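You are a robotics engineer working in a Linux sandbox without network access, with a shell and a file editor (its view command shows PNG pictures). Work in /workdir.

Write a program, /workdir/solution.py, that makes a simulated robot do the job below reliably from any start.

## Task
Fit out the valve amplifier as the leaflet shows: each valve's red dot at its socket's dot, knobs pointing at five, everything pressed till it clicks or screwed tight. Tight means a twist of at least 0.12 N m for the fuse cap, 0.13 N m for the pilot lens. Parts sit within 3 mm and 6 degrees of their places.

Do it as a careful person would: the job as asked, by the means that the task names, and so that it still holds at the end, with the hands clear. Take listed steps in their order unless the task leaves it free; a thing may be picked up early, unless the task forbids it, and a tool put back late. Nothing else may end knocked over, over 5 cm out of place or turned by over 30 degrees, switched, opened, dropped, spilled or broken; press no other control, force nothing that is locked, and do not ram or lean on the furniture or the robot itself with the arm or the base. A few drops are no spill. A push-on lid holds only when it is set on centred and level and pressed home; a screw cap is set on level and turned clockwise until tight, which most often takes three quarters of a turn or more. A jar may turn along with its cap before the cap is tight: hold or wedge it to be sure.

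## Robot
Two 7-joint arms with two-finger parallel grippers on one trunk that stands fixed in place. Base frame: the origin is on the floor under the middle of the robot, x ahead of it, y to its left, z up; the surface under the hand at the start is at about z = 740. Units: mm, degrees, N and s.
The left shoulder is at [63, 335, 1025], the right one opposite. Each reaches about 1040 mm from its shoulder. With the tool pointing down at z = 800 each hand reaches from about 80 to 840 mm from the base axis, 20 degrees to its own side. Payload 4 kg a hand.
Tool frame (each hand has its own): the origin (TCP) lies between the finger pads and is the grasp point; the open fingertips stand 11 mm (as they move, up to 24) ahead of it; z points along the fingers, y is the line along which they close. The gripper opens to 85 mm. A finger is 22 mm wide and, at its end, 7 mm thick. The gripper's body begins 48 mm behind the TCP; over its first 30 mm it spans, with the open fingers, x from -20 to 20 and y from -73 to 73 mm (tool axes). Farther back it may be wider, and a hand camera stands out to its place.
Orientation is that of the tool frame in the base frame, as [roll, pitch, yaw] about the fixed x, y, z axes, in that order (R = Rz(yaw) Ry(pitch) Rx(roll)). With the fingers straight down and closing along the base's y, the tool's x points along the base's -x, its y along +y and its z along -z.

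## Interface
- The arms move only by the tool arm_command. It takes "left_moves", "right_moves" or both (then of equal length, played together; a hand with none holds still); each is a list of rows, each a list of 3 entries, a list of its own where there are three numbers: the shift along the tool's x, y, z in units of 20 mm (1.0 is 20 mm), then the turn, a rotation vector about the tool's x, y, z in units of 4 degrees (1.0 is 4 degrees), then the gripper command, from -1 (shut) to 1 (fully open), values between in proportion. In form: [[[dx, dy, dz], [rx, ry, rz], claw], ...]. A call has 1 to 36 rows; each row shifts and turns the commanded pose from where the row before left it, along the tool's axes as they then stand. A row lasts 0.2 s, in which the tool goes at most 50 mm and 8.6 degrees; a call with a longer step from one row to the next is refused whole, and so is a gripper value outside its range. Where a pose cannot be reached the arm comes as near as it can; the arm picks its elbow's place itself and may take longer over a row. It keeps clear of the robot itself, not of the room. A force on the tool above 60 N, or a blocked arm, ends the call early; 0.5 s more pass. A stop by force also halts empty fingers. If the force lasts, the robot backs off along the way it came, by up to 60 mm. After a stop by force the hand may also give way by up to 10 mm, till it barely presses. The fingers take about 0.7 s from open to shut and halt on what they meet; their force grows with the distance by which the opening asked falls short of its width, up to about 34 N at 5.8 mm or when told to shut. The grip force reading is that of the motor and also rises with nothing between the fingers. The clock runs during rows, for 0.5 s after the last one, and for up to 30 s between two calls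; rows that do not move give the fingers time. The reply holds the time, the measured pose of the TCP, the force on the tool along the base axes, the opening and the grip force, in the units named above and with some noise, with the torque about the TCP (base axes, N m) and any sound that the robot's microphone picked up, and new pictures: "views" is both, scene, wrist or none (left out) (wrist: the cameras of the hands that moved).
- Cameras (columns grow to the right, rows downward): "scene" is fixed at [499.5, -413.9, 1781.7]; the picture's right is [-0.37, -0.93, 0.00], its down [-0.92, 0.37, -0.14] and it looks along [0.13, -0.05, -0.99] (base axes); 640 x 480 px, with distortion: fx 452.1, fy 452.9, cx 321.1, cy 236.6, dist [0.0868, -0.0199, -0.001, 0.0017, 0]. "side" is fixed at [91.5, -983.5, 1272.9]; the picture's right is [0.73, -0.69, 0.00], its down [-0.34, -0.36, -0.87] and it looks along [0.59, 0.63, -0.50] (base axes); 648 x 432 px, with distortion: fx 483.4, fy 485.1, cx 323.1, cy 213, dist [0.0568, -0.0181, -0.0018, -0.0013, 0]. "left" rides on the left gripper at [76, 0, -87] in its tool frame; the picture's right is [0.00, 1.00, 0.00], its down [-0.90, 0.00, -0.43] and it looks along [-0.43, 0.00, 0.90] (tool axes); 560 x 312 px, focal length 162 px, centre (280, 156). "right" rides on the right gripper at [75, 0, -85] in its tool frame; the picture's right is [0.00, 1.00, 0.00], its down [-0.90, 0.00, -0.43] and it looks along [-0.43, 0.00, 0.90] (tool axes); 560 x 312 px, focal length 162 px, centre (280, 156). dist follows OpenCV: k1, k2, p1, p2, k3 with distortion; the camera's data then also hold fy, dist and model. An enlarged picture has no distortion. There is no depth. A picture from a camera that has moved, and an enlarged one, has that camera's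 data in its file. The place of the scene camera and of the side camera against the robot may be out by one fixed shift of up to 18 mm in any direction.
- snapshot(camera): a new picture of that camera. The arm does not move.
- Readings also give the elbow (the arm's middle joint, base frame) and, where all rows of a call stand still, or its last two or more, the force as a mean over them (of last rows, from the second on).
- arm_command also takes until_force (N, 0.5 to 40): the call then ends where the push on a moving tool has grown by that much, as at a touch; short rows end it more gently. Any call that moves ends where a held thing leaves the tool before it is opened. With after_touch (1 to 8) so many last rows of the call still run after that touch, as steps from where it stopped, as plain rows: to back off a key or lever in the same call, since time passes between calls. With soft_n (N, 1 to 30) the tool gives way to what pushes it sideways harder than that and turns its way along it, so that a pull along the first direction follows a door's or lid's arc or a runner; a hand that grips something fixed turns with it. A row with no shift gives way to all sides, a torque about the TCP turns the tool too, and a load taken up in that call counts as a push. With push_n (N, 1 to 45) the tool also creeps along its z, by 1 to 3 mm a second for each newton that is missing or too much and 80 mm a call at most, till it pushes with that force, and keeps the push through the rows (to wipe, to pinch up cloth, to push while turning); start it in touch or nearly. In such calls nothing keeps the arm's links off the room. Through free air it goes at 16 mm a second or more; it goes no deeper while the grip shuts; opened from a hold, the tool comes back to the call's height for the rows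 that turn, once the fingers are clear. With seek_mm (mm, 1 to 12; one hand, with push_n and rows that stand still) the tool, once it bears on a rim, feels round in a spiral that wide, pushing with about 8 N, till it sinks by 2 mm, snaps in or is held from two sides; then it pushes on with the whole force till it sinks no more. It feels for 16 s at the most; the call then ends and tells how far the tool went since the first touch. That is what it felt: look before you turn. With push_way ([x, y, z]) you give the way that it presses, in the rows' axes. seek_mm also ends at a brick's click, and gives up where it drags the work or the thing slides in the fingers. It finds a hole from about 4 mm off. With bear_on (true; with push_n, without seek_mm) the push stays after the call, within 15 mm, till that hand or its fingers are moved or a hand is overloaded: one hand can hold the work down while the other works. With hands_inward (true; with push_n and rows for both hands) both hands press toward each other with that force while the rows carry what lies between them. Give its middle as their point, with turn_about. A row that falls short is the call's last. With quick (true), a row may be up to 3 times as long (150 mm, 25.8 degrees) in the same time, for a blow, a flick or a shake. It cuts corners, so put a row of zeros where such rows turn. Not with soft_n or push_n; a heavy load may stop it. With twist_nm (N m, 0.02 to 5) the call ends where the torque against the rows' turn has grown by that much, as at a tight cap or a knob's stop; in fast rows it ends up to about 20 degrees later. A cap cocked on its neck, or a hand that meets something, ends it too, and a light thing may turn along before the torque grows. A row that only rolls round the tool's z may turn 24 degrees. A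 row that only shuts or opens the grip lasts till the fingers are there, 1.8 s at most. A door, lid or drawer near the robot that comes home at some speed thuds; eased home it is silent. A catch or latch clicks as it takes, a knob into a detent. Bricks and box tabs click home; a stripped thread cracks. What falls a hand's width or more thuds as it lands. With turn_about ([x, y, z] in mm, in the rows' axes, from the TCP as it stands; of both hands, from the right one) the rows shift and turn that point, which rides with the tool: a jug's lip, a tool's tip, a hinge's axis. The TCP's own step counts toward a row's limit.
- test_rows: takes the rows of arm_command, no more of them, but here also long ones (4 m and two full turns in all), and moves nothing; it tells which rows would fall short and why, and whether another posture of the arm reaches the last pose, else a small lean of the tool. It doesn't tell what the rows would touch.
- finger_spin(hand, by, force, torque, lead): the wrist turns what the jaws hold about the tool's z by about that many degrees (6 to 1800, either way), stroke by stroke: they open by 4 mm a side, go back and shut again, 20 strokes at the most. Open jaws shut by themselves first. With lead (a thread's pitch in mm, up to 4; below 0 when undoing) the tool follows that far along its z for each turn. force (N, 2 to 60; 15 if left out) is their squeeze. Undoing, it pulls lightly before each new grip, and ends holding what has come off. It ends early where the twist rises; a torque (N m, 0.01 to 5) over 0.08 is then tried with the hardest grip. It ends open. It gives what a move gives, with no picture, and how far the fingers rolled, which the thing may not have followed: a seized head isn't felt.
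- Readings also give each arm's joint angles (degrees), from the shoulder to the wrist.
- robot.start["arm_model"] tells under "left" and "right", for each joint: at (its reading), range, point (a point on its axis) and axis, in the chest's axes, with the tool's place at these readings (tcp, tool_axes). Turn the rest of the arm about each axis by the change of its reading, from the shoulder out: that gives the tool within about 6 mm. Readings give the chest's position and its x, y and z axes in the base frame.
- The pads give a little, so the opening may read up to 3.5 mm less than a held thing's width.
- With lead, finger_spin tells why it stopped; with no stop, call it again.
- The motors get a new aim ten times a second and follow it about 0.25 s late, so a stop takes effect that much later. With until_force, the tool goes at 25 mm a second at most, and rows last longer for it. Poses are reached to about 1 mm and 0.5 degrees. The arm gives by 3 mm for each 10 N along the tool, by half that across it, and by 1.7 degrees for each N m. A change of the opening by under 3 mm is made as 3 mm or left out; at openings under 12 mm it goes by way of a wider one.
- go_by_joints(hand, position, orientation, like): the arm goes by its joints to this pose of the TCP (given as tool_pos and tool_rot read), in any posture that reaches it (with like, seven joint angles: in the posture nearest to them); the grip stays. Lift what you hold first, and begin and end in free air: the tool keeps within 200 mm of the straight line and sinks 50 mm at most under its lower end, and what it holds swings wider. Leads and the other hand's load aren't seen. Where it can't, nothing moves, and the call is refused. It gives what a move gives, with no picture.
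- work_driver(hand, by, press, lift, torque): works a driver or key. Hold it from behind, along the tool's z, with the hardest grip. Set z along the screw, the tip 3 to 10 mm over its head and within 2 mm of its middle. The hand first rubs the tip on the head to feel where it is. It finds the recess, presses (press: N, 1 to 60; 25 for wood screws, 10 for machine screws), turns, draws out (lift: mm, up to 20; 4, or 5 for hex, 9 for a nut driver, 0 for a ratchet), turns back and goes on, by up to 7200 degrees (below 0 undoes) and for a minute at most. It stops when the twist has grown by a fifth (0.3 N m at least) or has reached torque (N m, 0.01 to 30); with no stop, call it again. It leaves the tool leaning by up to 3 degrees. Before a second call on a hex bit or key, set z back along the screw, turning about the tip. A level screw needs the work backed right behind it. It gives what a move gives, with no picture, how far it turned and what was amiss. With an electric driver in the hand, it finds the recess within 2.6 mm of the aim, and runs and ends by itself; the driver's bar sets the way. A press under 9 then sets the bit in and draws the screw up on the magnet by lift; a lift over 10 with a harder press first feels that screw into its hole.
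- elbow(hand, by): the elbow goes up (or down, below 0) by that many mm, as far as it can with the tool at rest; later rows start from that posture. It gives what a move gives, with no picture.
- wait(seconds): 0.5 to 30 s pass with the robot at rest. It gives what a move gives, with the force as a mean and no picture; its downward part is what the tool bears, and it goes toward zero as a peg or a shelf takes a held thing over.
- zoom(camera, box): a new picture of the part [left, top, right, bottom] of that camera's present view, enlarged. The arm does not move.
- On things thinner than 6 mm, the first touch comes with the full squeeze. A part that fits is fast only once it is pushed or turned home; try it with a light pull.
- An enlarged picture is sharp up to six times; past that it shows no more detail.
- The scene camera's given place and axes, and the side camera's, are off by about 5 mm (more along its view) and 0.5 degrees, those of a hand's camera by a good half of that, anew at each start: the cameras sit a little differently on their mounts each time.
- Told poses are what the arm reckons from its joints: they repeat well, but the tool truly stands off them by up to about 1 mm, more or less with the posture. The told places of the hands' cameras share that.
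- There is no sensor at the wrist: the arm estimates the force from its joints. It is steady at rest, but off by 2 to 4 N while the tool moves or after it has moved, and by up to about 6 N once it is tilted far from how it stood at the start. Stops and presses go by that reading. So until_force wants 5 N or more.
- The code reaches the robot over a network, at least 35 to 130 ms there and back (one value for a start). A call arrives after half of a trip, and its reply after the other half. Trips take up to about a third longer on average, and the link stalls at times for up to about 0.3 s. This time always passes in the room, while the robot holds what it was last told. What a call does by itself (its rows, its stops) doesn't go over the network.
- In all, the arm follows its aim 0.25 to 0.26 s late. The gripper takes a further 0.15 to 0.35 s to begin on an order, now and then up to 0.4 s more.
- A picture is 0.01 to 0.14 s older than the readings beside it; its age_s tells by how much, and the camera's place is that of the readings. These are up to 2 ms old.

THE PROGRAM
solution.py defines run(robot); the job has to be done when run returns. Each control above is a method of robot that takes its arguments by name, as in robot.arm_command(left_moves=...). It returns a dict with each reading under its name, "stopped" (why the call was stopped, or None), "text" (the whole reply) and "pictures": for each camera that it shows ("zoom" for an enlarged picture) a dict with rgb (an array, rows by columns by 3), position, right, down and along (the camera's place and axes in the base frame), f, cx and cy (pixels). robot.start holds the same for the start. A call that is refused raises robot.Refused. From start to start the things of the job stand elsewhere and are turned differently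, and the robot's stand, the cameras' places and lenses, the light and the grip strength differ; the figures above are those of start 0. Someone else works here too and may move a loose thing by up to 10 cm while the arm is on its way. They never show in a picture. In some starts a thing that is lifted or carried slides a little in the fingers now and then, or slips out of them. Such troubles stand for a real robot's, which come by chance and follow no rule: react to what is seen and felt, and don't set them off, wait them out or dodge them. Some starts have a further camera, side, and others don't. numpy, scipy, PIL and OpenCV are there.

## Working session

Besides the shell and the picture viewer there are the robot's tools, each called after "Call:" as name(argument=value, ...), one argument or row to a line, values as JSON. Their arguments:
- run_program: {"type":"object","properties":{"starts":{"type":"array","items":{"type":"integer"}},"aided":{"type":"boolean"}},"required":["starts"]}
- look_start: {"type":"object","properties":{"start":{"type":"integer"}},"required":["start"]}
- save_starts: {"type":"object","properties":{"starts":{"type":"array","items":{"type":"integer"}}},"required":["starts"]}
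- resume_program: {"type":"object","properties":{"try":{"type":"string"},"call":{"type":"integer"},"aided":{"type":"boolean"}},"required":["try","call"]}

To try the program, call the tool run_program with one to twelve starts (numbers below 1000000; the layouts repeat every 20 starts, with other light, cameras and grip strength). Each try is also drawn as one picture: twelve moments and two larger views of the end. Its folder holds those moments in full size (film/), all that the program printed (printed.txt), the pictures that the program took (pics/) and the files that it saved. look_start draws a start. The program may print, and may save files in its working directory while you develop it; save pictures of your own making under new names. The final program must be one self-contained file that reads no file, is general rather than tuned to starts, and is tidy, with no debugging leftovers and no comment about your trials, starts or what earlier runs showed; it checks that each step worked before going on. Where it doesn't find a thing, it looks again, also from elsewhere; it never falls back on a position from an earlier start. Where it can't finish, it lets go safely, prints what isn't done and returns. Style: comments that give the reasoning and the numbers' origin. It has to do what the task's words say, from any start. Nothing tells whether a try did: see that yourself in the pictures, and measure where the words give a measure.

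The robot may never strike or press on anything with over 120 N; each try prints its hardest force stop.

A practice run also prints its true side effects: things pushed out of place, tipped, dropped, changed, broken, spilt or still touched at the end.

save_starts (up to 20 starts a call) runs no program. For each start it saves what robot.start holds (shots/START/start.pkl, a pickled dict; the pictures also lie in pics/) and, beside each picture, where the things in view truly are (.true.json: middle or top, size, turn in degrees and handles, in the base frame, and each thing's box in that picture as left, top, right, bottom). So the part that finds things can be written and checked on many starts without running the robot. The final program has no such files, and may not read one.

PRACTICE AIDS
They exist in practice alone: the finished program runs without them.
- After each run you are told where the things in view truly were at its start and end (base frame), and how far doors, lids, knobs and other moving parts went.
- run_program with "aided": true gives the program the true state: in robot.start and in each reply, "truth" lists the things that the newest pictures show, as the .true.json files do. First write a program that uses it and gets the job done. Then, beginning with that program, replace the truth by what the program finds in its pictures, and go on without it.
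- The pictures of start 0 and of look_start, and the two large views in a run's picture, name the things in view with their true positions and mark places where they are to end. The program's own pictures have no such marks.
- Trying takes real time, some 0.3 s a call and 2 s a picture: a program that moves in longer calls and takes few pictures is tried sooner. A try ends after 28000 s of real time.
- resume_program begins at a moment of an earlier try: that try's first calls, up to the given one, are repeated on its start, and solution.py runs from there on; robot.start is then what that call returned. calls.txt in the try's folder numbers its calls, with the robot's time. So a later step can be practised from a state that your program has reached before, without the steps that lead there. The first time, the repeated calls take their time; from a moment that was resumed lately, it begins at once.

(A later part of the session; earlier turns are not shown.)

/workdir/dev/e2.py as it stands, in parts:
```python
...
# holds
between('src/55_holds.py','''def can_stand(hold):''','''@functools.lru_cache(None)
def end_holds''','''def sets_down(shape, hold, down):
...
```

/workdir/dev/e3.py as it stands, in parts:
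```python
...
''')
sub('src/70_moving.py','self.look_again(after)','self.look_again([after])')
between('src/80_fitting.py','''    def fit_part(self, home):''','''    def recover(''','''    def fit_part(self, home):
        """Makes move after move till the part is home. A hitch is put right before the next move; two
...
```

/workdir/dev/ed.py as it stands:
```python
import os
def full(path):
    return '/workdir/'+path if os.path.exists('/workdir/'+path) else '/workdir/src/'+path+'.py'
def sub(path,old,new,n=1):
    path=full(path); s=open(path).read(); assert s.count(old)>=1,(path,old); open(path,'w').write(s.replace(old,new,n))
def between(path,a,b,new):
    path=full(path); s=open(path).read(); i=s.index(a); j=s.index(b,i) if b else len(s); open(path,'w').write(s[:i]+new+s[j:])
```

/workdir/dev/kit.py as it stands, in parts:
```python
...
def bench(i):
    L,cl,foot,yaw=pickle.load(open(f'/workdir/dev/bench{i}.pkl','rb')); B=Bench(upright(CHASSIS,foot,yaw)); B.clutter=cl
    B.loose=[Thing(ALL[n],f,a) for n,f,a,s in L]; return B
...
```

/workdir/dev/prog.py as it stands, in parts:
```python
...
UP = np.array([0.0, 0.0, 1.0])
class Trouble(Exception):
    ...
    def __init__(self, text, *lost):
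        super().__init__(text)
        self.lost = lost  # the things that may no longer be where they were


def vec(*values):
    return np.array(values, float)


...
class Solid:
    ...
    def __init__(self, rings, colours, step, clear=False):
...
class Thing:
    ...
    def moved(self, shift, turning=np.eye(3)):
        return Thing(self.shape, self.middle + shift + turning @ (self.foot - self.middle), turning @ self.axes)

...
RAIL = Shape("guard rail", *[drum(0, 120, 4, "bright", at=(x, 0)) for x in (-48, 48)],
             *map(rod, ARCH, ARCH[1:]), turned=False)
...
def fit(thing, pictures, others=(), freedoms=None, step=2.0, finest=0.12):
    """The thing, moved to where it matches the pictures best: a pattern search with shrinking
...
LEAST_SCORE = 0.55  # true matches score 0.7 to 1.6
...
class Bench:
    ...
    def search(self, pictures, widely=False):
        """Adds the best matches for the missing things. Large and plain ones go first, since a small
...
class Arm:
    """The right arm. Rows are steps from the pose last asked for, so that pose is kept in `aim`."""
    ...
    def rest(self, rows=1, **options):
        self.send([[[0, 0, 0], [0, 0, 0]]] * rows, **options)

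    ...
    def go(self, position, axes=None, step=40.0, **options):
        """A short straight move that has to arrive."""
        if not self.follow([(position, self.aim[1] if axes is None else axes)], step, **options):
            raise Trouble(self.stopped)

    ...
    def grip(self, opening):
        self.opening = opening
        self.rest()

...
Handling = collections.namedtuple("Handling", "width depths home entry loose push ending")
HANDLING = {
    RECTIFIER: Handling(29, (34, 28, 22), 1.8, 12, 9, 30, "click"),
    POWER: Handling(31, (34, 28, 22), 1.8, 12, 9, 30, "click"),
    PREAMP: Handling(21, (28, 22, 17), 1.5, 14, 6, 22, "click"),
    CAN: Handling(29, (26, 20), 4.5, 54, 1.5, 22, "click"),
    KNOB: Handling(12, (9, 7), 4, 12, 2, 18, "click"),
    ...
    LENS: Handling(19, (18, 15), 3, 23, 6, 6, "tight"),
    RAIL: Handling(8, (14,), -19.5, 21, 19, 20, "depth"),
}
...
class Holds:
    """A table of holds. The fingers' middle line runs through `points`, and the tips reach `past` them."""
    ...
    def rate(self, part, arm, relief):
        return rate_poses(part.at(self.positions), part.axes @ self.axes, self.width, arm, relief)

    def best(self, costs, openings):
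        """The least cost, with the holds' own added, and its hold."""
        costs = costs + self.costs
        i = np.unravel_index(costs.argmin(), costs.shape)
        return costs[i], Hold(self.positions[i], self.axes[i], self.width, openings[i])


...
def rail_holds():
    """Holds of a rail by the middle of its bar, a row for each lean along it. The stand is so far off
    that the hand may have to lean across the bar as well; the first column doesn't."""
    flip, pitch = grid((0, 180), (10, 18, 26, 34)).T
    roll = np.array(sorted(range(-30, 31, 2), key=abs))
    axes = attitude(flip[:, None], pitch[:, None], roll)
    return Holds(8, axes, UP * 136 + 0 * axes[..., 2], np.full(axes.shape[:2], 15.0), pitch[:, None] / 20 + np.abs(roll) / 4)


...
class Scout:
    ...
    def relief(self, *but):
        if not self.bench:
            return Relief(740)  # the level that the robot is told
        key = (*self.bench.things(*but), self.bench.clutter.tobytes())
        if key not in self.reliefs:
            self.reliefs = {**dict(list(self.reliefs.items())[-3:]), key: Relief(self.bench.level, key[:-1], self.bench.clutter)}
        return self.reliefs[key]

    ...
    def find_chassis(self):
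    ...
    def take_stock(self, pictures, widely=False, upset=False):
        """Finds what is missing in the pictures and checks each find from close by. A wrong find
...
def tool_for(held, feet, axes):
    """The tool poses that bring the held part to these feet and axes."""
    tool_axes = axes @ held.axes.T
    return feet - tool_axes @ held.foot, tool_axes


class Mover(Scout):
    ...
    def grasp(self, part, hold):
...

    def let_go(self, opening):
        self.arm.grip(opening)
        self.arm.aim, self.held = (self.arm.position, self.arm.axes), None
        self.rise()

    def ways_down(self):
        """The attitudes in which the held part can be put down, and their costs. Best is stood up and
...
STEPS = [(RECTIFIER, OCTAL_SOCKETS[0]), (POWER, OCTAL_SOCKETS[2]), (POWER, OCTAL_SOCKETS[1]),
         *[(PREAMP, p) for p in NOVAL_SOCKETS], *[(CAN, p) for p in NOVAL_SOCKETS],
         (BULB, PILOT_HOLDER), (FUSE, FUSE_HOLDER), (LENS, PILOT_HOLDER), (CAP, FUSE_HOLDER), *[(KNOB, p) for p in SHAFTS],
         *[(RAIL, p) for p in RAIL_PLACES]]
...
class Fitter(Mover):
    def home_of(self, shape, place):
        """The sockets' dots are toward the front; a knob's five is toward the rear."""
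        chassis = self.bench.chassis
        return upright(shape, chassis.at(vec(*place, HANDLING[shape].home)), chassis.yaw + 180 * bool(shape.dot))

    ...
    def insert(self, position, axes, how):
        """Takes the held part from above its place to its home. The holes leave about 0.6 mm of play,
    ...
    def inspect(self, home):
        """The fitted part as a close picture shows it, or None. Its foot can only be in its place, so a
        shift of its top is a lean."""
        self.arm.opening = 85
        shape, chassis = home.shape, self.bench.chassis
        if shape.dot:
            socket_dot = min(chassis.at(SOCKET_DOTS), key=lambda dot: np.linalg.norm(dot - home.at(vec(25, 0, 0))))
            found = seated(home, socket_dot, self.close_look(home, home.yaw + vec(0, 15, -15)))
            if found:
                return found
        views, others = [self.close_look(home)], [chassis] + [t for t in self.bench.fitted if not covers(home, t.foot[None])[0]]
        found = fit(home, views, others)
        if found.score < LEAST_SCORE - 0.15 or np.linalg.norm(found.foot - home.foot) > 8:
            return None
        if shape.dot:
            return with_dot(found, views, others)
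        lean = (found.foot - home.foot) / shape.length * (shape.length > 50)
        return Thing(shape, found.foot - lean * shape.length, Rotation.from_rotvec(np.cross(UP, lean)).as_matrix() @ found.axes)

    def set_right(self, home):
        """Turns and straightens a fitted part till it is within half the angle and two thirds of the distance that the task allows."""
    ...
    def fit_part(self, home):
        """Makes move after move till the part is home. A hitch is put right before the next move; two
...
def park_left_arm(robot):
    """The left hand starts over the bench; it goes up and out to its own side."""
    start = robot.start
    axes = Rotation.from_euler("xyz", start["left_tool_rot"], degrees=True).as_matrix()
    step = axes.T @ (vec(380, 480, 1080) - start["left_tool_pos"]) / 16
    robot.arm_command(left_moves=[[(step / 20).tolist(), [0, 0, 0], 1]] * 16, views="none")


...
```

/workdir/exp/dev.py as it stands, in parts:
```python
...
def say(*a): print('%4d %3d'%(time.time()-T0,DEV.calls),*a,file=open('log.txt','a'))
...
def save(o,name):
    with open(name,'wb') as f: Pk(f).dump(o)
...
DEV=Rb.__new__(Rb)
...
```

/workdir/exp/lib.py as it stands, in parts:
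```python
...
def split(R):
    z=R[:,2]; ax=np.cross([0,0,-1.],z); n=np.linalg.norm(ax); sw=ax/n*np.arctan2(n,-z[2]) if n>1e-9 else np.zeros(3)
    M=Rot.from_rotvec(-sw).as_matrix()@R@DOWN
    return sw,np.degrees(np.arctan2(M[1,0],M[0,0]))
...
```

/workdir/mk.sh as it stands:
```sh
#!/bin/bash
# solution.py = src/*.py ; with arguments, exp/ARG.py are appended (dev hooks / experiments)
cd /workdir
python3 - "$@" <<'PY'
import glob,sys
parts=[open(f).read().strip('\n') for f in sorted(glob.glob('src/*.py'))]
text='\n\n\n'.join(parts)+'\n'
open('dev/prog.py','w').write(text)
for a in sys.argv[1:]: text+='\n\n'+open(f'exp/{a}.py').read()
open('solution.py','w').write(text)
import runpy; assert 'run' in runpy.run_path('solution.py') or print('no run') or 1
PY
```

View /workdir/v/a.png

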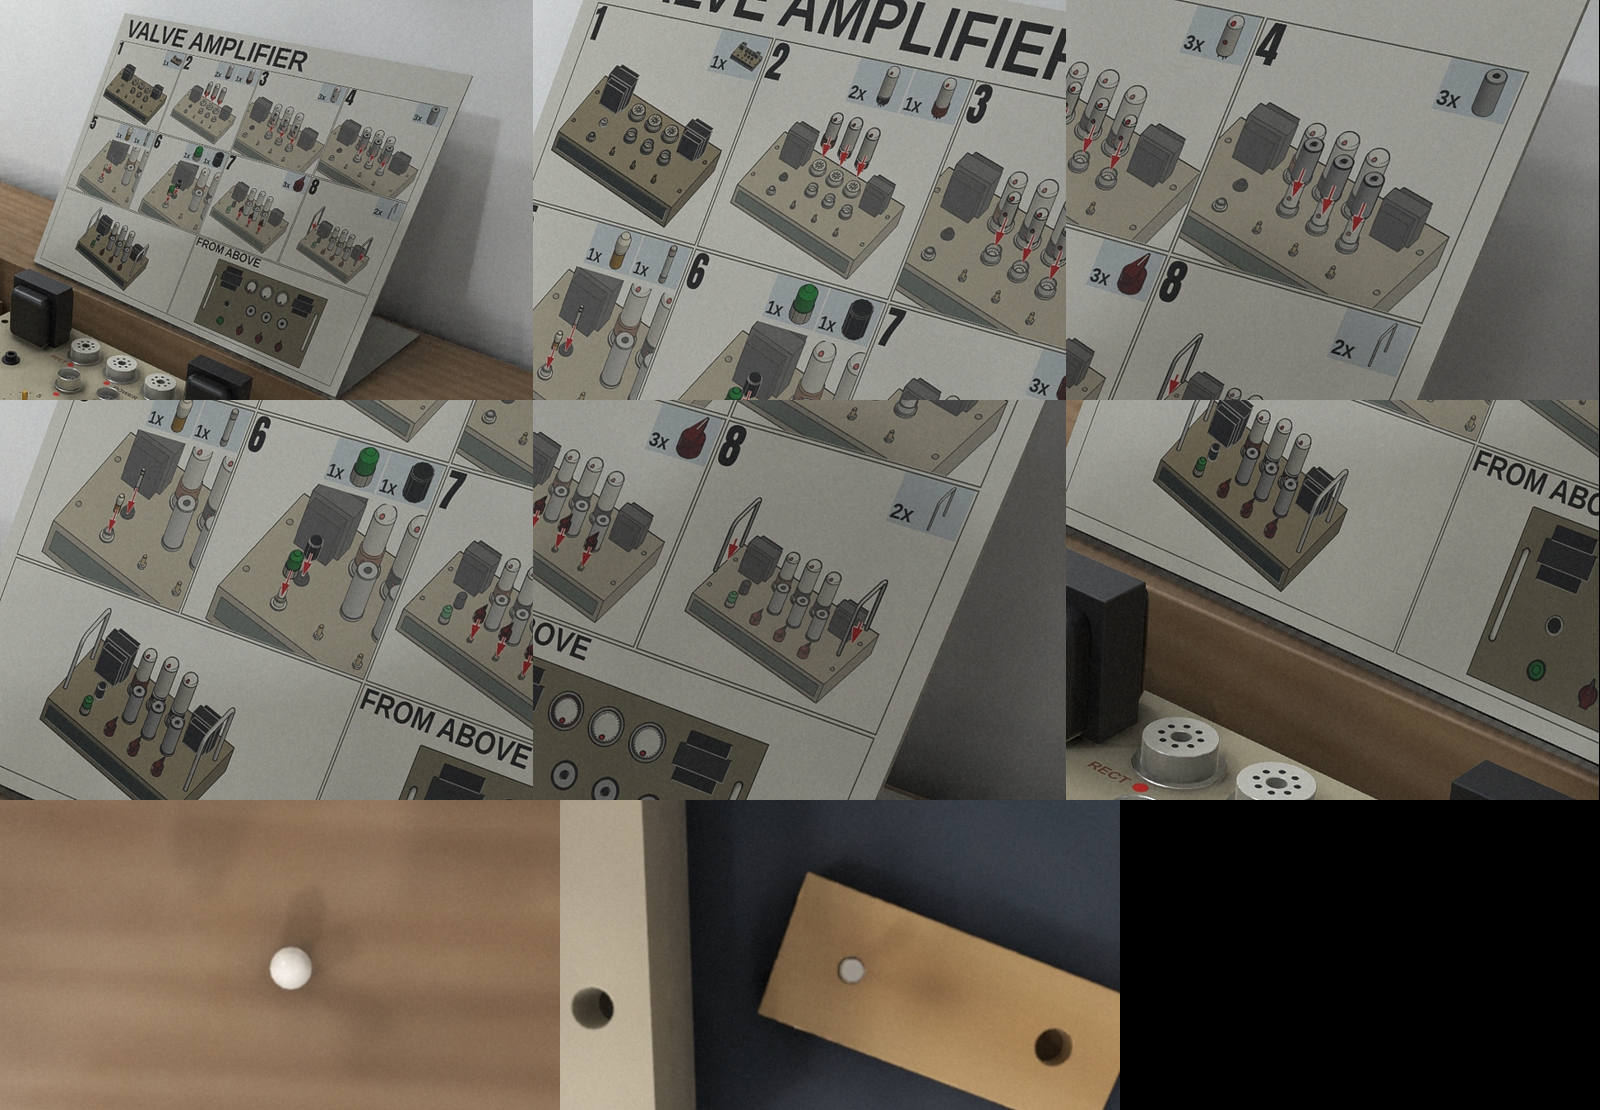

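```bash
cd /workdir; grep "> inspect guard" runs/*/log.txt | sed 's/runs.//; s/.log.txt//; s/> inspect guard rail//; s/yaw.*\[T//' | awk '{printf "%s %s | ", $1, $NF; if (NR%8==0) print ""}'; echo; grep -n "^7[34][0-9] " runs/052_start224/elbow.txt | cut -c1-120;  grep -n "^6[67][0-9] " runs/052_start225/elbow.txt | cut -c1-120
```

```text
038_start165: t0] | 039_start167: t0] | 039_start167: t5] | 039_start168: t0] | 039_start168:1022 t0] | 039_start169: t0] | 039_start169: t7] | 040_start186: t0] | 
040_start186: t2] | 040_start186: t0] | 042_start212: t0] | 042_start212: t0] | 047_start211: t0] | 047_start211: t0] | 047_start213: t0] | 047_start213: t0] | 
047_start216: t3] | 047_start216: t2] | 047_start216: t0] | 047_start216: t0] | 047_start217: t0] | 047_start217: t2] | 047_start217: t0] | 052_start224: t0] | 
052_start224: t4] | 052_start225: t0] | 052_start225: t4] | 052_start226: t0] | 052_start226: t0] | 052_start227: t0] | 052_start233: t0] | 052_start233: t0] | 
053_start224: t0] | 053_start224: t2] | 053_start224: t0] | 
569:730 arm_command 801.5 -219.9 970.6 0.1 14.8 -0.2 415.2 -281.0 1246.0 8.7 58.4 -3.4 27.3 5.7 79.8 -10.2
570:731 arm_command 843.5 -221.5 926.2 88.0 9.8 -19.7 429.9 -331.8 1225.0 0.5 61.9 -18.5 31.8 10.3 66.4 80.8
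571:732 arm_command 843.2 -221.6 923.4 87.9 9.8 -19.7 431.1 -332.9 1224.2 0.5 62.0 -18.5 32.3 10.3 66.0 80.8
572:734 arm_command 855.0 -222.1 888.4 87.8 10.3 -19.8 441.8 -333.2 1201.0 0.4 65.5 -18.6 31.0 10.1 63.6 81.6
573:735 arm_command 854.6 -222.0 888.5 87.8 10.3 -19.7 442.8 -332.9 1200.1 0.4 65.7 -18.6 30.6 10.1 64.0 81.7
574:736 arm_command 853.9 -222.3 919.0 88.1 10.2 -19.5 441.3 -329.1 1203.9 1.0 65.1 -18.6 26.1 10.0 69.1 82.0
575:737 arm_command 796.9 -220.2 918.3 87.9 10.2 -20.0 394.8 -348.0 1279.1 -2.2 53.2 -19.1 52.9 10.0 54.3 78.6
576:738 arm_command 738.8 -323.6 1022.8 0.1 10.3 -0.7 369.9 -326.0 1310.0 1.7 47.4 2.7 39.4 -1.3 83.0 0.1
577:739 arm_command 738.9 -324.0 967.7 0.1 10.3 -0.7 371.1 -325.8 1308.2 1.8 47.7 2.5 48.8 -1.2 73.3 0.1
578:741 arm_command 739.0 -323.6 943.4 0.1 10.2 -0.7 375.0 -326.1 1303.9 1.8 48.4 2.5 51.9 -1.2 69.6 0.1
579:742 arm_command 738.3 -323.8 918.6 -0.4 10.2 -0.7 379.0 -325.1 1300.1 1.9 49.2 2.5 54.9 -1.2 65.8 -0.4
580:743 arm_command 738.2 -323.7 918.6 -0.4 10.2 -0.7 379.0 -325.1 1300.1 1.9 49.2 2.5 55.0 -1.2 65.7 -0.4
581:744 arm_command 738.3 -323.6 918.5 -0.4 10.5 -0.5 378.0 -326.1 1299.9 1.7 49.1 2.4 55.3 -1.3 65.2 -0.2
582:745 arm_command 738.3 -324.5 918.4 0.0 10.2 -0.5 379.1 -327.1 1299.1 1.6 49.3 2.3 54.8 -1.3 65.8 0.2
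583:746 arm_command 738.4 -324.5 918.4 0.0 10.2 -0.5 379.1 -327.1 1299.1 1.6 49.2 2.3 54.8 -1.3 65.8 0.2
584:747 arm_command 735.6 -324.7 934.4 -0.0 9.1 -0.7 378.0 -326.3 1300.0 1.7 49.1 2.4 52.0 -1.1 69.9 0.1
585:748 arm_command 688.9 -323.2 1000.5 -0.1 14.8 -0.2 303.0 -328.1 1368.1 1.7 35.2 1.9 67.4 -0.9 62.6 0.1
515:660 arm_command 840.4 -195.1 888.7 91.6 10.0 -18.1 442.0 -321.1 1202.1 2.2 65.4 -18.8 30.7 9.7 66.0 83.3
516:661 arm_command 839.8 -195.2 917.8 91.3 10.1 -17.5 442.0 -316.0 1202.0 2.9 65.4 -18.8 24.9 9.5 72.0 83.4
517:662 arm_command 788.4 -196.1 917.9 91.6 10.0 -18.0 399.9 -338.1 1273.1 -0.4 54.2 -19.6 50.2 9.4 58.1 80.8
518:663 arm_command 738.0 -322.4 1022.5 -0.0 10.1 -0.8 370.1 -325.1 1309.9 2.0 47.4 3.2 39.5 -1.6 83.1 0.0
519:664 arm_command 738.3 -321.9 968.0 -0.0 10.1 -0.8 371.1 -324.1 1307.9 2.2 47.7 3.1 48.7 -1.5 73.5 0.0
520:666 arm_command 737.7 -321.6 943.6 -0.0 10.1 -0.8 374.1 -322.9 1305.1 2.2 48.3 3.0 52.0 -1.5 69.6 0.0
521:667 arm_command 738.7 -321.7 918.6 -0.0 10.2 -0.8 378.9 -323.0 1299.1 2.2 49.3 2.9 54.7 -1.5 65.9 0.0
522:668 arm_command 738.6 -321.7 918.6 -0.0 10.2 -0.7 378.9 -323.0 1299.1 2.2 49.2 2.9 54.8 -1.5 65.8 0.0
523:669 arm_command 738.7 -321.2 918.4 -0.0 10.9 -0.6 377.1 -322.9 1302.2 2.2 48.8 2.8 56.0 -1.6 64.4 0.1
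524:670 arm_command 738.7 -321.2 918.3 0.1 10.5 -0.8 378.1 -323.1 1300.1 2.3 49.1 2.9 55.2 -1.4 65.3 0.0
525:671 arm_command 738.6 -321.0 918.2 0.1 10.4 -0.8 378.1 -323.1 1300.1 2.3 49.0 2.9 55.3 -1.4 65.3 -0.1
526:672 arm_command 735.4 -322.7 932.1 0.1 9.1 -0.9 378.1 -323.1 1300.1 2.2 49.1 3.0 52.3 -1.4 69.5 0.0
527:673 arm_command 688.7 -320.9 1001.5 0.0 14.9 -0.2 302.1 -325.9 1369.0 2.2 35.1 2.4 67.4 -1.2 62.6 0.0
528:675 arm_command 689.3 -321.7 1050.5 0.0 14.9 -0.2 296.0 -327.0 1373.0 2.1 34.1 2.5 60.1 -1.2 70.9 0.1
529:677 arm_command 666.7 -332.2 1035.5 -0.0 14.8 0.2 277.0 -333.1 1385.1 0.7 31.1 2.1 68.1 -1.7 66.0 1.4
530:678 arm_command 667.1 -331.8 1021.0 -0.0 14.8 0.2 280.2 -333.1 1384.0 0.7 31.5 2.1 70.1 -1.7 63.6 1.4
```

```bash
cd /workdir; for f in runs/03[0-9]*/log.txt runs/04[0-27]*/log.txt runs/052*/log.txt; do awk -v f=$f '/> grasp/{g=$5" "$6; n++} /left the tool/&&/arm_co/{printf "%s grasp#%d %s call %s\n", f, n, g, $2} END{printf "%s total grasps %d\n", f, n}' $f; done | sed 's/runs.//; s/.log.txt//' | awk '/total/{t=t" "$1":"$4; next} {print} END{print t}'; sed -n '/^def fit/,/^def /p' src/30_pictures.py
```

```text
039_start164 grasp#30 knob [ call 696
042_start212 grasp#21 pilot lens call 548
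047_start216 grasp#3 power valve call 157
047_start216 grasp#24 pilot lens call 590
047_start216 grasp#29 knob [ call 755
047_start217 grasp#3 power valve call 190
047_start217 grasp#5 power valve call 238
 031_start180:19 032_start180:0 033_start180:0 035_start180:2 036_start180:0 037_start163:0 037_start165:0 038_start163:12 038_start165:27 039_start164:45 039_start167:30 039_start168:41 039_start169:30 040_start181:22 040_start182:8 040_start183:44 040_start186:35 041_start191:16 041_start192:30 041_start196:34 041_start197:31 042_start211:24 042_start212:30 042_start213:10 042_start216:10 047_start211:29 047_start213:32 047_start216:34 047_start217:32 052_start224:28 052_start225:28 052_start226:29 052_start227:44 052_start233:31
def fit(thing, pictures, others=(), freedoms=None, step=2.0, finest=0.12):
    """The thing, moved to where it matches the pictures best: a pattern search with shrinking
    steps. A turn counts by how far it moves the thing's ends."""
    freedoms = freedoms_of(thing) if freedoms is None else freedoms
    pattern = grid(*[(0, -1, 1)] * len(freedoms)) @ freedoms
    sights = None
    for _ in range(40):
        if sights is None:
            sights = [s for s in (Sight(thing, p, others) for p in pictures) if s.share > 0.15]
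        if not sights:
            thing = thing.moved(0)
            thing.score = -1.0
            break
        turnings = Rotation.from_rotvec(pattern[:, 3:] * step / thing.shape.size).as_matrix()
        feet = thing.middle + pattern[:, :3] * step + turnings @ (thing.foot - thing.middle)
        axes = turnings @ thing.axes
        scores = np.average([s.scores(feet, axes, 0.6 * step) for s in sights], 0, [s.share for s in sights])
        best = int(np.argmax(scores))
        thing = Thing(thing.shape, feet[best], axes[best])
        thing.score = scores[best]
        if best == 0:
            if step <= finest * 1.1:
                break
            step /= 2
            sights = None if 0.4 < step <= 0.8 else sights
    return thing


def prominence(thing, pictures, others):
```

```bash
cd /workdir; sed -n '60,300p' src/40_bench.py
```

```text
    """A few points of the thing as seen from above, and a ring of points just outside it."""
    skin, _ = thing.shape.seen_from(thing.local(thing.middle + 350 * UP))
    total = np.cumsum(skin[:, 4])
    skin = skin[np.searchsorted(total, spread(count, 1) * total[-1])]
    hull, ways = thing.at(thing.shape.hull), level(np.arange(16) * 22.5)
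    middle = thing.at(skin[:, :3]).mean(0)
    outside = middle + ways * (((hull - middle) @ ways.T).max(0) + 3)[:, None]
    return thing.at(skin[:, :3]), skin[:, 3], outside


def guesses(thing, yaws, spots, pictures, others, count):
    """Copies of the thing, which is given at the origin, on those spots and with those yaws at
    which its colours fit best."""
    inside, colours, outside = template(thing)
    core = np.argsort(np.linalg.norm(inside[:, :2], axis=1))[:12]
    main = np.bincount(colours[core].astype(int)).argmax()
    eyes = np.array([p.eye for p in pictures])
    slant = np.linalg.norm(spots[:, None, :2] - eyes[:, :2], axis=-1) / (eyes[:, 2] - spots[:, 2:])
    slant[~np.array([p.holds(spots + thing.middle, 12) for p in pictures]).T] = np.inf
    rows = [np.zeros((0, 5))]
    for i, picture in enumerate(pictures):
        mine = spots[(slant.argmin(1) == i) & np.isfinite(slant[:, i])]
        probe = np.r_[[[0, 0, 0]], level(np.arange(6) * 60.0) * min(thing.shape.radius / 2, 8)] + UP * inside[core, 2].mean()
        for part in np.array_split(mine, len(mine) // 20000 + 1) if len(mine) else []:
            part = part[picture.likeness(part[:, None] + probe, np.full(7, main)).mean(1) > -0.3]
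            part = part[picture.shows(part + probe[0], others)]
            for yaw in yaws if len(part) else []:
                turning = turn(UP, yaw).T
                score = (picture.likeness(part[:, None] + inside @ turning, colours).mean(1)
                         - 0.4 * picture.likeness(part[:, None] + outside @ turning, np.full(len(outside), main)).mean(1))
                rows.append(np.c_[part, 0 * score + yaw, score][score > 0.35])
    rows, found = np.concatenate(rows), []
    while len(rows) and len(found) < count:
        best = rows[rows[:, 4].argmax()]
        turning = turn(UP, best[3])
        found.append(Thing(thing.shape, best[:3] + turning @ thing.foot, turning @ thing.axes))
        apart = np.linalg.norm(rows[:, :2] - best[:2], axis=1) > max(0.8 * thing.shape.radius, 0.3 * thing.shape.length, 6)
        rows = rows[apart | (np.abs(wrap(rows[:, 3] - best[3])) > 50) & (not thing.standing or thing.shape in HOLDERS)]
    return found


def steepest_views(cells, pictures, limit):
    """Each picture with the cells that it looks down on more steeply than the others do, and than the limit (a sine)."""
    slant = np.array([np.where(p.holds(cells), np.linalg.norm(unit(p.eye - cells)[:, :2], axis=1), 1) for p in pictures])
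    best = np.where(slant.min(0) < limit, slant.argmin(0), -1)
    return [(p, np.flatnonzero(best == i)) for i, p in enumerate(pictures) if np.sum(best == i) > 100]


class Bench:
    """The chassis, the things that are known to be round it, and whatever else is in the way."""

    def __init__(self, chassis):
        self.chassis, self.level = chassis, chassis.foot[2] - PLATE
        self.ledge = Thing(LEDGE, chassis.foot, chassis.axes)
        self.loose, self.fitted, self.mistaken = [], [], []
        self.clutter = np.zeros(MAP_SIZE // 2, bool)
        self.common = self.marks = None  # the bench's colours and the edges on it, as first seen

    def things(self, *but):
        return [t for t in [self.chassis, self.ledge, *self.loose, *self.fitted] if t not in but]

    def parts(self, *shapes):
        return [t for t in self.loose if t.shape in shapes]

    def missing(self, shape):
        return {**HOLDERS, **KIT}[shape] - sum(t.shape is shape for t in self.loose + self.fitted)

    def replace(self, old, new=None):
        self.loose = [t for t in self.loose if t is not old] + ([new] if new else [])

    def free_spots(self, step, leftmost):
        spots = self.chassis.at(np.insert(grid(np.arange(-470, 125, step), np.arange(-540, leftmost, step)), 2, -PLATE, 1))
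        for thing in [self.chassis, *self.loose]:
            spots = spots[~covers(thing, spots)]
        return spots

    def refit(self, thing, pictures, step=2.0):
        """Fits the thing to the two pictures that look down on it most steeply."""
        pictures = [p for p in pictures if p.shows(np.array([thing.foot, thing.middle, thing.top])).all()]
        pictures.sort(key=lambda p: angle_between(p.eye - thing.middle, UP))
        return fit(thing, pictures[:2], self.things(thing, self.ledge), step=step, finest=0.25)

    def recognise(self, part, pictures):
        """The best reading of a part in close pictures. From afar the two big valves look alike, and
        what lies may have been taken end for end, or may be propped up on something."""
        shapes, others = BIG_VALVES if part.shape in BIG_VALVES else [part.shape], self.things(part, self.ledge)
        shapes = [s for s in shapes if s is part.shape or KIT[s] > sum(t.shape is s for t in self.fitted)]
        if part.standing:
            readings = [fit(Thing(s, part.foot, part.axes), pictures, others) for s in shapes]
            # Only a view from the side shows a valve's height and its base.
            return max(readings, key=lambda t: Sight(t, pictures[-1], others).score(t) + 0.1 * (t.shape is part.shape))
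        way, under = azimuth_of(part.axes[:, 2]), self.ground(part.middle[None])[0]
        trials = [lying(shape, under + level(way) * slide, way + flip + skew) for shape in shapes
                  for flip in (0, 180) for slide, skew in ((0, 0), (-8, 0), (8, 0), (0, -15), (0, 15))]
        flat = fit(max((fit(t, pictures[:1], others, finest=0.5) for t in trials), key=lambda t: t.score), pictures, others, step=1)
        propped = fit(flat, pictures, others, np.r_[freedoms_of(flat, True), [[0, 0, 0, *flat.axes[:, 1]]]])
        return propped if propped.score > flat.score + 0.15 and propped.middle[2] > flat.middle[2] + 2 else flat

    def ground(self, points):
        """The points, at the height of what a part would lie on there."""
        points = np.insert(points[:, :2], 2, self.level, 1)
        for thing in [*self.parts(*HOLDERS), self.chassis]:
            points[covers(thing, points, -2), 2] = thing.at(thing.shape.solids[0].corners)[:, 2].max()
        return points

    def merit(self, reading, views, others):
        """Score and prominence, but less where little of the part is in sight, or where it would be sunk in something."""
        core = reading.middle + 0.6 * (reading.at(reading.shape.hull[::9]) - reading.middle) + 2 * UP
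        sunk = core[:, 2].min() < self.level or any(t.contains(core) for t in [self.chassis, *self.fitted])
        hidden = np.mean([1 - Sight(reading, view, others).share for view in views])
        return reading.score + prominence(reading, views, others) - hidden - 2 * sunk

    def make_out(self, part, views):
        """The best reading of a part that may rest any way up, on anything, and only roughly there.
        The first view is from above and is seldom blocked, so it weighs most in the sifting."""
        shape, others, found = part.shape, self.things(part, self.ledge), []
        merit = functools.partial(self.merit, views=views, others=others)
        spots = self.ground(part.middle[:2] + grid(*[np.linspace(-1, 1, 17) * (14 + 0.4 * shape.size)] * 2))
        spots = spots[views[0].shows(spots + UP * min(shape.radius, 10), [self.chassis, *self.fitted])]
        for attitudes in rests_of(shape) if len(spots) else []:
            trials = []
            for axes in attitudes:
                sights = [Sight(resting(shape, np.median(spots, 0), axes), view, []) for view in views]
                feet, scores = spots + resting(shape, 0 * UP, axes).foot, np.zeros(len(spots))
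                for sight in [s for s in sights[:1] + sights if s.share]:
                    scores += sight.scores(feet, axes[None], min(2, shape.radius / 3))
                trials.append((np.max(scores), Thing(shape, feet[np.argmax(scores)], axes)))
            for _, trial in sorted(trials, key=lambda t: -t[0])[:2 + 4 * shape.turned]:
                found.append(fit(trial, views, others, freedoms_of(trial, True), min(4, shape.radius / 2), 1))
        if found:
            best = max(found, key=merit)
            flat = fit(resting(shape, self.ground(best.middle[None])[0], best.axes), views, others, step=1)
            free = fit(best, views, others, np.r_[np.eye(6)[:3], np.c_[np.zeros((3, 3)), best.axes.T][:3 - shape.turned]], finest=0.25)
            found = [(merit(flat), flat), (merit(free) - 0.25, free)]
        if part.standing or shape.turned and not part.inverted:
            plain = self.recognise(part, views)  # it may be in a holder's hole, too
            found.append((merit(plain) + 0.1, plain))
        value, best = max(found, key=lambda f: f[0], default=(0, None))
        return best if value > 0.7 else None

    def candidates(self, shape, pictures, widely):
        # From 390 mm left of the chassis on lie the guitar's own knobs, which look like parts from afar.
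        spots = self.free_spots(5 if shape in HOLDERS else 2.5, 540 if widely else 480 if shape in BIG_VALVES else 390)
        holes = [holder.at(vec(*place)) + vec(*off, 0) for holder in self.parts(*HOLDERS)
                 for shapes, *place in HOLES[holder.shape] if shape in shapes for off in grid(*[(-4, -2, 0, 2, 4)] * 2)]
        trials = [(upright(shape, 0 * UP), [0], np.array(holes), 1)] if holes else []
        if shape in HOLDERS:
            trials.append((upright(shape, 0 * UP), range(0, 180, 10), spots, 2))
        elif shape is not FUSE:
            trials.append((upright(shape, 0 * UP), [0] if shape.turned else range(0, 360, 20), spots, 1))
        if shape.turned and (widely or shape not in (CAP, BULB, FUSE)):
            trials.append((lying(shape, 0 * UP, 0), range(0, 360, 15), spots, 2))
        return [guess for thing, yaws, where, times in trials
                for guess in guesses(thing, yaws, where, pictures, self.things(self.ledge), times * (self.missing(shape) + 5))]

    def search(self, pictures, widely=False):
        """Adds the best matches for the missing things. Large and plain ones go first, since a small
        part also matches a patch of a large one; the two big valves compete with each other."""
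        for shapes in ([RACK], [STAND], [FUSE_BLOCK], [LENS], [KNOB], [CAN], BIG_VALVES, [PREAMP], [CAP], [BULB], [FUSE]):
            found = [self.refit(t, pictures, 4.0 if shape in HOLDERS else 2.0) for shape in shapes if self.missing(shape) > 0
                     for t in self.candidates(shape, pictures, widely)
                     if not any(overlap(t, o) for o in self.loose + [m for m in self.mistaken if m.shape is shape])]
            for thing in sorted(found, key=lambda t: -t.score):
                if thing.score < LEAST_SCORE or self.missing(thing.shape) < 1 or any(overlap(thing, t) for t in self.loose):
                    continue
                if thing.shape.dot and thing.standing and not with_dot(thing, pictures):
                    continue
                # The ledge is of nearly the same wood as the holders.
                if thing.shape in HOLDERS and covers(self.ledge, thing.at(thing.shape.hull), -18).any():
                    continue
                if thing.shape is STAND and self.missing(RAIL) > widely and not any(r.score > 0 for r in self.rails_in(thing, pictures)):
                    continue
                self.loose.append(thing)
            for stand in self.parts(STAND) if shapes == [STAND] else []:
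                self.loose += self.rails_in(stand, pictures)[:self.missing(RAIL)]

    def rails_in(self, stand, pictures):
        """The rails in the stand that are not known yet, the best match first and those out of sight last."""
        rails = [self.refit(upright(RAIL, stand.at(vec(x, 0, 4)), stand.yaw + 90), pictures, 4.0) for x in (-24, 24)]
        rails = [r for r in rails if not -1 < r.score < LEAST_SCORE and not any(overlap(r, t) for t in self.parts(RAIL))]
        return sorted(rails, key=lambda r: -r.score)

    def gone(self, pictures, *but):
        """The known things that these pictures show plainly not to be where they were."""
        found = []
        for thing in self.parts(*HOLDERS, *KIT):
            sights = [Sight(thing, p, self.things(thing, self.ledge)) for p in pictures
                      if thing not in but and p.holds(thing.middle) and angle_between(p.eye - thing.middle, UP) < 45]
            plain = [s.picture for s in sights if s.share > 0.7]
            if plain:
                now = self.refit(thing, plain, 1.0)
                if -1 < now.score < LEAST_SCORE - 0.2 or np.linalg.norm(now.middle - thing.middle) > 4:
                    found.append(thing)
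        return found

    def edges_in(self, pictures, border):
        """The cells of the bench, the plate and the holders that show an edge, but for those within
        `border` cells of a known thing or a holder's hole."""
        cells, (edges, bare) = self.ground(MAP_CELLS) + 3 * UP, np.zeros((2, len(MAP_CELLS)), bool)
        for picture, mine in steepest_views(cells, pictures, 0.75):
            picture.prepare()
            jumps = np.linalg.norm(cv2.morphologyEx(picture.tone, cv2.MORPH_GRADIENT, np.ones((3, 3))) * [1, 2, 2], axis=-1)
            jumps = jumps[tuple(np.int32(picture.pixels(cells[mine]) + 0.5).T[::-1])]
            edges[mine] = jumps > 0.12 + 2 * np.median(jumps)  # the median is the picture's grain
            bare[mine] = picture.shows(cells[mine], self.things())
        for holder in self.parts(RACK, FUSE_BLOCK):
            for shapes, *place in HOLES[holder.shape]:
                bare &= np.linalg.norm(MAP_CELLS - holder.at(vec(*place))[:2], axis=1) > 0.75 * shapes[0].radius
        return edges.reshape(MAP_SIZE // 2) & ndimage.minimum_filter(bare.reshape(MAP_SIZE // 2), 2 * border + 1)

    def novelties(self, shape, pictures, near):
        """Guesses at a part that has fallen: the patches of new edges, those first that are of its
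        size and near the point."""
        edges = self.edges_in(pictures, 2) & ~self.marks
        labels, count = ndimage.label(ndimage.binary_dilation(edges, iterations=2 + 4 * (shape is RAIL)))
        areas = ndimage.sum(edges, labels, np.arange(count) + 1)
        middles = 2 * np.reshape(ndimage.center_of_mass(edges, labels, np.arange(count) + 1), (-1, 2)) + MAP_CORNER
        costs = np.abs(np.log(areas / shape.size ** 1.5)) + np.linalg.norm(middles - near[:2], axis=1) / 150
        return [upright(shape, self.ground(middles[i:i + 1])[0]) for i in np.argsort(costs) if areas[i] > 8]

    def map_clutter(self, pictures):
        """The bench and the mats are the common colours; any other patch is something standing there."""
        cells, views = np.insert(MAP_CELLS, 2, self.level + 12, 1), []
        for picture, mine in steepest_views(cells, pictures, 0.55):
            mine = mine[:len(mine) // 100 * 100]
            colour = picture.tones(cells[mine].reshape(-1, 100, 3)).reshape(-1, 3)[:, 1:]
            views.append((picture, mine, tuple(np.clip(colour * 50 + 50, 0, 99).astype(int).T)))
        if self.common is None:
            counts = np.zeros((100, 100))
            for picture, mine, (a, b) in views:
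                np.add.at(counts, (a[::7], b[::7]), picture.shows(cells[mine[::7]], self.things()))
            self.common = ndimage.binary_dilation(counts > 0.002 * counts.sum(), iterations=2)
            self.marks = ndimage.binary_dilation(self.edges_in(pictures, 0), iterations=2)
        odd = self.clutter.ravel().copy()
        for picture, mine, bins in views:
            odd[mine] = ~self.common[bins]
            mine = mine[odd[mine]]
            odd[mine] = picture.shows(cells[mine], self.things())
        for thing in self.loose:
            odd[odd] = ~covers(thing, cells[odd], 4)
        self.clutter = ndimage.binary_opening(odd.reshape(self.clutter.shape), np.ones((3, 3)))
```

```bash
cd /workdir; grep "INHAND" runs/039*/log.txt runs/04[0-27]*/log.txt runs/052*/log.txt | python3 -c "
import sys,re,collections
D=collections.defaultdict(list); N=collections.Counter()
for l in sys.stdin:
    run=l.split('/')[1]; N[run]+=1
    m=re.search(r'INHAND (.*?) A .*array\(\[(.*?)\]\)',l)
    if m:
        v=[float(x) for x in m.group(2).split(',')]
        if abs(v[2])>3.2: D[run].append('%s %.0f'%(m.group(1)[:5],v[2]))
for r in N: print(r,N[r],D[r])
"
```

```text
039_start164 26 []
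039_start167 27 []
039_start168 35 ['power -22', 'power -22', 'pream 4', 'guard -4']
039_start169 29 []
040_start181 15 []
040_start182 4 []
040_start183 25 []
040_start186 27 ['power -4', 'guard -12']
041_start191 14 []
041_start192 26 []
041_start196 26 []
041_start197 27 []
042_start211 22 ['power -3']
042_start212 29 []
042_start213 9 []
042_start216 9 []
047_start211 27 ['power -6', 'pream -4', 'pream 4']
047_start213 29 []
047_start216 27 ['guard -5']
047_start217 28 []
052_start224 27 []
052_start225 25 []
052_start226 27 []
052_start227 26 []
052_start233 29 []
```

```bash
cd /workdir/dev; python3 - <<'E'
from ed import *
sub('55_holds','    RAIL: Handling(8, (14,), -19.5, 21, 19, 20, "depth"),','    RAIL: Handling(9.5, (19,), -19.5, 21, 19, 20, "depth"),  # its bar feels square: 8 mm over flats, 11 over corners')
sub('55_holds','''    return Holds(8, axes, UP * 136''','''    return Holds(HANDLING[RAIL].width, axes, UP * 136''')
sub('70_moving','''    def let_go(self, opening):
        self.arm.grip(opening)
''','''    def let_go(self, opening):
        """The fingers first open only a little: a tall part that the release sets rocking comes to rest between them."""
        self.arm.opening = self.arm.width + 5
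        self.arm.rest(5)
        self.arm.grip(opening)
''')
sub('80_fitting','''        found = fit(home, views, others)
        if found.score < LEAST_SCORE - 0.15 or np.linalg.norm(found.foot - home.foot) > 8:
''','''        sways = vec(0, 8, -8) if shape is RAIL else vec(0)  # loose in its holes, a rail's bar can lean so far
        found = max((fit(home.moved(sway * home.axes[:, 1]), views, others) for sway in sways), key=lambda t: t.score)
        if found.score < LEAST_SCORE - 0.15 or np.linalg.norm(found.foot - home.foot) > 8 + sways.max():
''')
E
cd ..; cat > exp/e60.py <<'E'
def run(robot):
    DEV.__init__(robot); DEV.verbose=False
    try:
        J=Fitter(DEV); park_left_arm(DEV)
        J.take_stock(J.find_chassis()); save(J,'ck_%d.pkl'%DEV.calls)
        arm=J.arm
        _g=Arm.grip
        def g(s,o): _g(s,o); say('grip',o,'w',s.width,'F',s.force)
        Arm.grip=g
        _l=Mover.let_go
        def l(s,o): _l(s,o); DEV.snapshot(camera='right')
        Mover.let_go=l
        for st in STEPS[-2:]: J.fit_part(J.home_of(*st))
        h=J.bench.fitted[-1]; hold=rail_holds().best(*rail_holds().rate(h,arm,J.relief(h)))[1]
        for k in range(3):
            J.grasp(h,hold); J.arm.go(J.arm.aim[0]+8*UP); pos,ax=tool_for(J.held,h.foot,h.axes); pos=pos+vec(0,[0,1.5,-1.5][k],0); J.insert(pos,ax,HANDLING[RAIL]._replace(entry=4,loose=19)); J.let_go(28); J.set_right(h)
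    except Exception: say('CRASH',traceback.format_exc()[-900:]); print('CRASH')
E
./mk.sh dev job e60
```

```text
(no output)
```

Call:
run_program(
  starts=[224,225,227],
  aided=true,
)

```text
start 224: the program ran to its end; ended at 475 s after 237 calls; force stops 0; side effects: none; picture: runs/054_start224/film.png
truly, at the start (base frame, mm): pilot bulb middle [425.0, -678.0, 752.0], turned 1.0 degrees; guard rail middle [805.0, -217.0, 814.0], turned -2.0 degrees; guard rail middle [853.0, -219.0, 814.0], turned -2.0 degrees; rectifier valve middle [658.0, -125.0, 756.0], turned 93.0 degrees; power valve middle [645.0, -189.0, 798.0], turned -130.0 degrees; power valve middle [384.0, -274.0, 756.0], turned -47.0 degrees; preamp valve middle [746.0, -220.0, 750.0], turned -178.0 degrees; shield can middle [582.0, -449.0, 754.0], turned -128.0 degrees; preamp valve middle [627.0, -293.0, 750.0], turned -98.0 degrees; shield can middle [479.0, -217.0, 754.0], turned -10.0 degrees; preamp valve middle [485.0, -271.0, 750.0], turned -112.0 degrees; shield can middle [569.0, -369.0, 754.0], turned -154.0 degrees; pointer knob middle [532.0, -572.0, 750.0], turned 67.0 degrees; pointer knob middle [563.0, -520.0, 750.0], turned -91.0 degrees; pointer knob middle [506.0, -679.0, 750.0], turned 29.0 degrees; fuse cap middle [473.0, -843.0, 750.0], turned -140.0 degrees
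truly, at the end (base frame, mm): pilot bulb middle [425.0, -678.0, 752.0], turned 1.0 degrees; guard rail middle [741.0, -657.0, 844.0], turned -90.0 degrees; guard rail middle [740.0, -323.0, 844.0], turned -90.0 degrees; rectifier valve middle [658.0, -125.0, 756.0], turned 93.0 degrees; power valve middle [645.0, -189.0, 798.0], turned -130.0 degrees; power valve middle [384.0, -274.0, 756.0], turned -47.0 degrees; preamp valve middle [746.0, -220.0, 750.0], turned -178.0 degrees; shield can middle [582.0, -449.0, 754.0], turned -128.0 degrees; preamp valve middle [627.0, -293.0, 750.0], turned -98.0 degrees; shield can middle [479.0, -217.0, 754.0], turned -10.0 degrees; preamp valve middle [485.0, -271.0, 750.0], turned -112.0 degrees; shield can middle [569.0, -369.0, 754.0], turned -154.0 degrees; pointer knob middle [532.0, -572.0, 750.0], turned 67.0 degrees; pointer knob middle [563.0, -520.0, 750.0], turned -91.0 degrees; pointer knob middle [506.0, -679.0, 750.0], turned 29.0 degrees; fuse cap middle [473.0, -843.0, 750.0], turned -140.0 degrees

start 225: the program ran to its end; ended at 500 s after 261 calls; force stops 0; side effects: none; picture: runs/054_start225/film.png
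truly, at the start (base frame, mm): glass fuse middle [779.0, -784.0, 760.0], turned -100.0 degrees; pilot bulb middle [580.0, -443.0, 752.0], turned 105.0 degrees; guard rail middle [788.0, -195.0, 814.0], turned 1.0 degrees; guard rail middle [836.0, -193.0, 814.0], turned 1.0 degrees; rectifier valve middle [674.0, -107.0, 756.0], turned -8.0 degrees; power valve middle [645.0, -189.0, 798.0], turned -130.0 degrees; power valve middle [481.0, -315.0, 756.0], turned -3.0 degrees; preamp valve middle [705.0, -245.0, 782.0], turned -120.0 degrees; shield can middle [499.0, -624.0, 754.0], turned 30.0 degrees; preamp valve middle [645.0, -245.0, 782.0], turned -45.0 degrees; shield can middle [602.0, -379.0, 754.0], turned -3.0 degrees; preamp valve middle [426.0, -348.0, 750.0], turned 65.0 degrees; shield can middle [445.0, -403.0, 754.0], turned 82.0 degrees; pointer knob middle [453.0, -509.0, 750.0], turned -90.0 degrees; pointer knob middle [601.0, -588.0, 750.0], turned 117.0 degrees; pointer knob middle [619.0, -713.0, 750.0], turned -62.0 degrees
truly, at the end (base frame, mm): glass fuse middle [779.0, -784.0, 760.0], turned -100.0 degrees; pilot bulb middle [580.0, -443.0, 752.0], turned 105.0 degrees; guard rail middle [740.0, -657.0, 844.0], turned -90.0 degrees; guard rail middle [740.0, -323.0, 844.0], turned -90.0 degrees; rectifier valve middle [674.0, -107.0, 756.0], turned -8.0 degrees; power valve middle [645.0, -189.0, 798.0], turned -130.0 degrees; power valve middle [481.0, -315.0, 756.0], turned -3.0 degrees; preamp valve middle [705.0, -245.0, 782.0], turned -120.0 degrees; shield can middle [499.0, -624.0, 754.0], turned 30.0 degrees; preamp valve middle [645.0, -245.0, 782.0], turned -45.0 degrees; shield can middle [602.0, -379.0, 754.0],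 turned -3.0 degrees; preamp valve middle [426.0, -348.0, 750.0], turned 65.0 degrees; shield can middle [445.0, -403.0, 754.0], turned 82.0 degrees; pointer knob middle [453.0, -509.0, 750.0], turned -90.0 degrees; pointer knob middle [601.0, -588.0, 750.0], turned 117.0 degrees; pointer knob middle [619.0, -713.0, 750.0], turned -62.0 degrees

start 227: the program ran to its end; ended at 442 s after 227 calls; force stops 0; side effects: none; picture: runs/054_start227/film.png
truly, at the start (base frame, mm): glass fuse middle [588.0, -732.0, 760.0], turned -99.0 degrees; pilot bulb middle [720.0, -791.0, 752.0], turned 146.0 degrees; guard rail middle [788.0, -178.0, 814.0], turned 6.0 degrees; guard rail middle [836.0, -173.0, 814.0], turned 6.0 degrees; rectifier valve middle [705.0, -189.0, 791.0], turned -65.0 degrees; power valve middle [659.0, -125.0, 756.0], turned -51.0 degrees; power valve middle [528.0, -120.0, 756.0], turned 77.0 degrees; preamp valve middle [714.0, -297.0, 750.0], turned -85.0 degrees; shield can middle [578.0, -396.0, 754.0], turned -102.0 degrees; preamp valve middle [645.0, -245.0, 782.0], turned -45.0 degrees; shield can middle [376.0, -248.0, 754.0], turned 74.0 degrees; preamp valve middle [593.0, -321.0, 750.0], turned -110.0 degrees; shield can middle [493.0, -336.0, 754.0], turned -48.0 degrees; pointer knob middle [487.0, -476.0, 750.0], turned 22.0 degrees; pointer knob middle [576.0, -626.0, 750.0], turned 57.0 degrees; pointer knob middle [492.0, -534.0, 750.0], turned -139.0 degrees
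truly, at the end (base frame, mm): glass fuse middle [588.0, -732.0, 760.0], turned -99.0 degrees; pilot bulb middle [720.0, -791.0, 752.0], turned 146.0 degrees; guard rail middle [740.0, -657.0, 844.0], turned -90.0 degrees; guard rail middle [740.0, -323.0, 844.0], turned -90.0 degrees; rectifier valve middle [705.0, -189.0, 791.0], turned -65.0 degrees; power valve middle [659.0, -125.0, 756.0], turned -51.0 degrees; power valve middle [528.0, -120.0, 756.0], turned 77.0 degrees; preamp valve middle [714.0, -297.0, 750.0], turned -85.0 degrees; shield can middle [578.0, -396.0, 754.0], turned -102.0 degrees; preamp valve middle [645.0, -245.0, 782.0], turned -45.0 degrees; shield can middle [376.0, -248.0, 754.0], turned 74.0 degrees; preamp valve middle [593.0, -321.0, 750.0], turned -110.0 degrees; shield can middle [493.0, -336.0, 754.0], turned -48.0 degrees; pointer knob middle [487.0, -476.0, 750.0], turned 22.0 degrees; pointer knob middle [576.0, -626.0, 750.0], turned 57.0 degrees; pointer knob middle [492.0, -534.0, 750.0], turned -139.0 degrees
```

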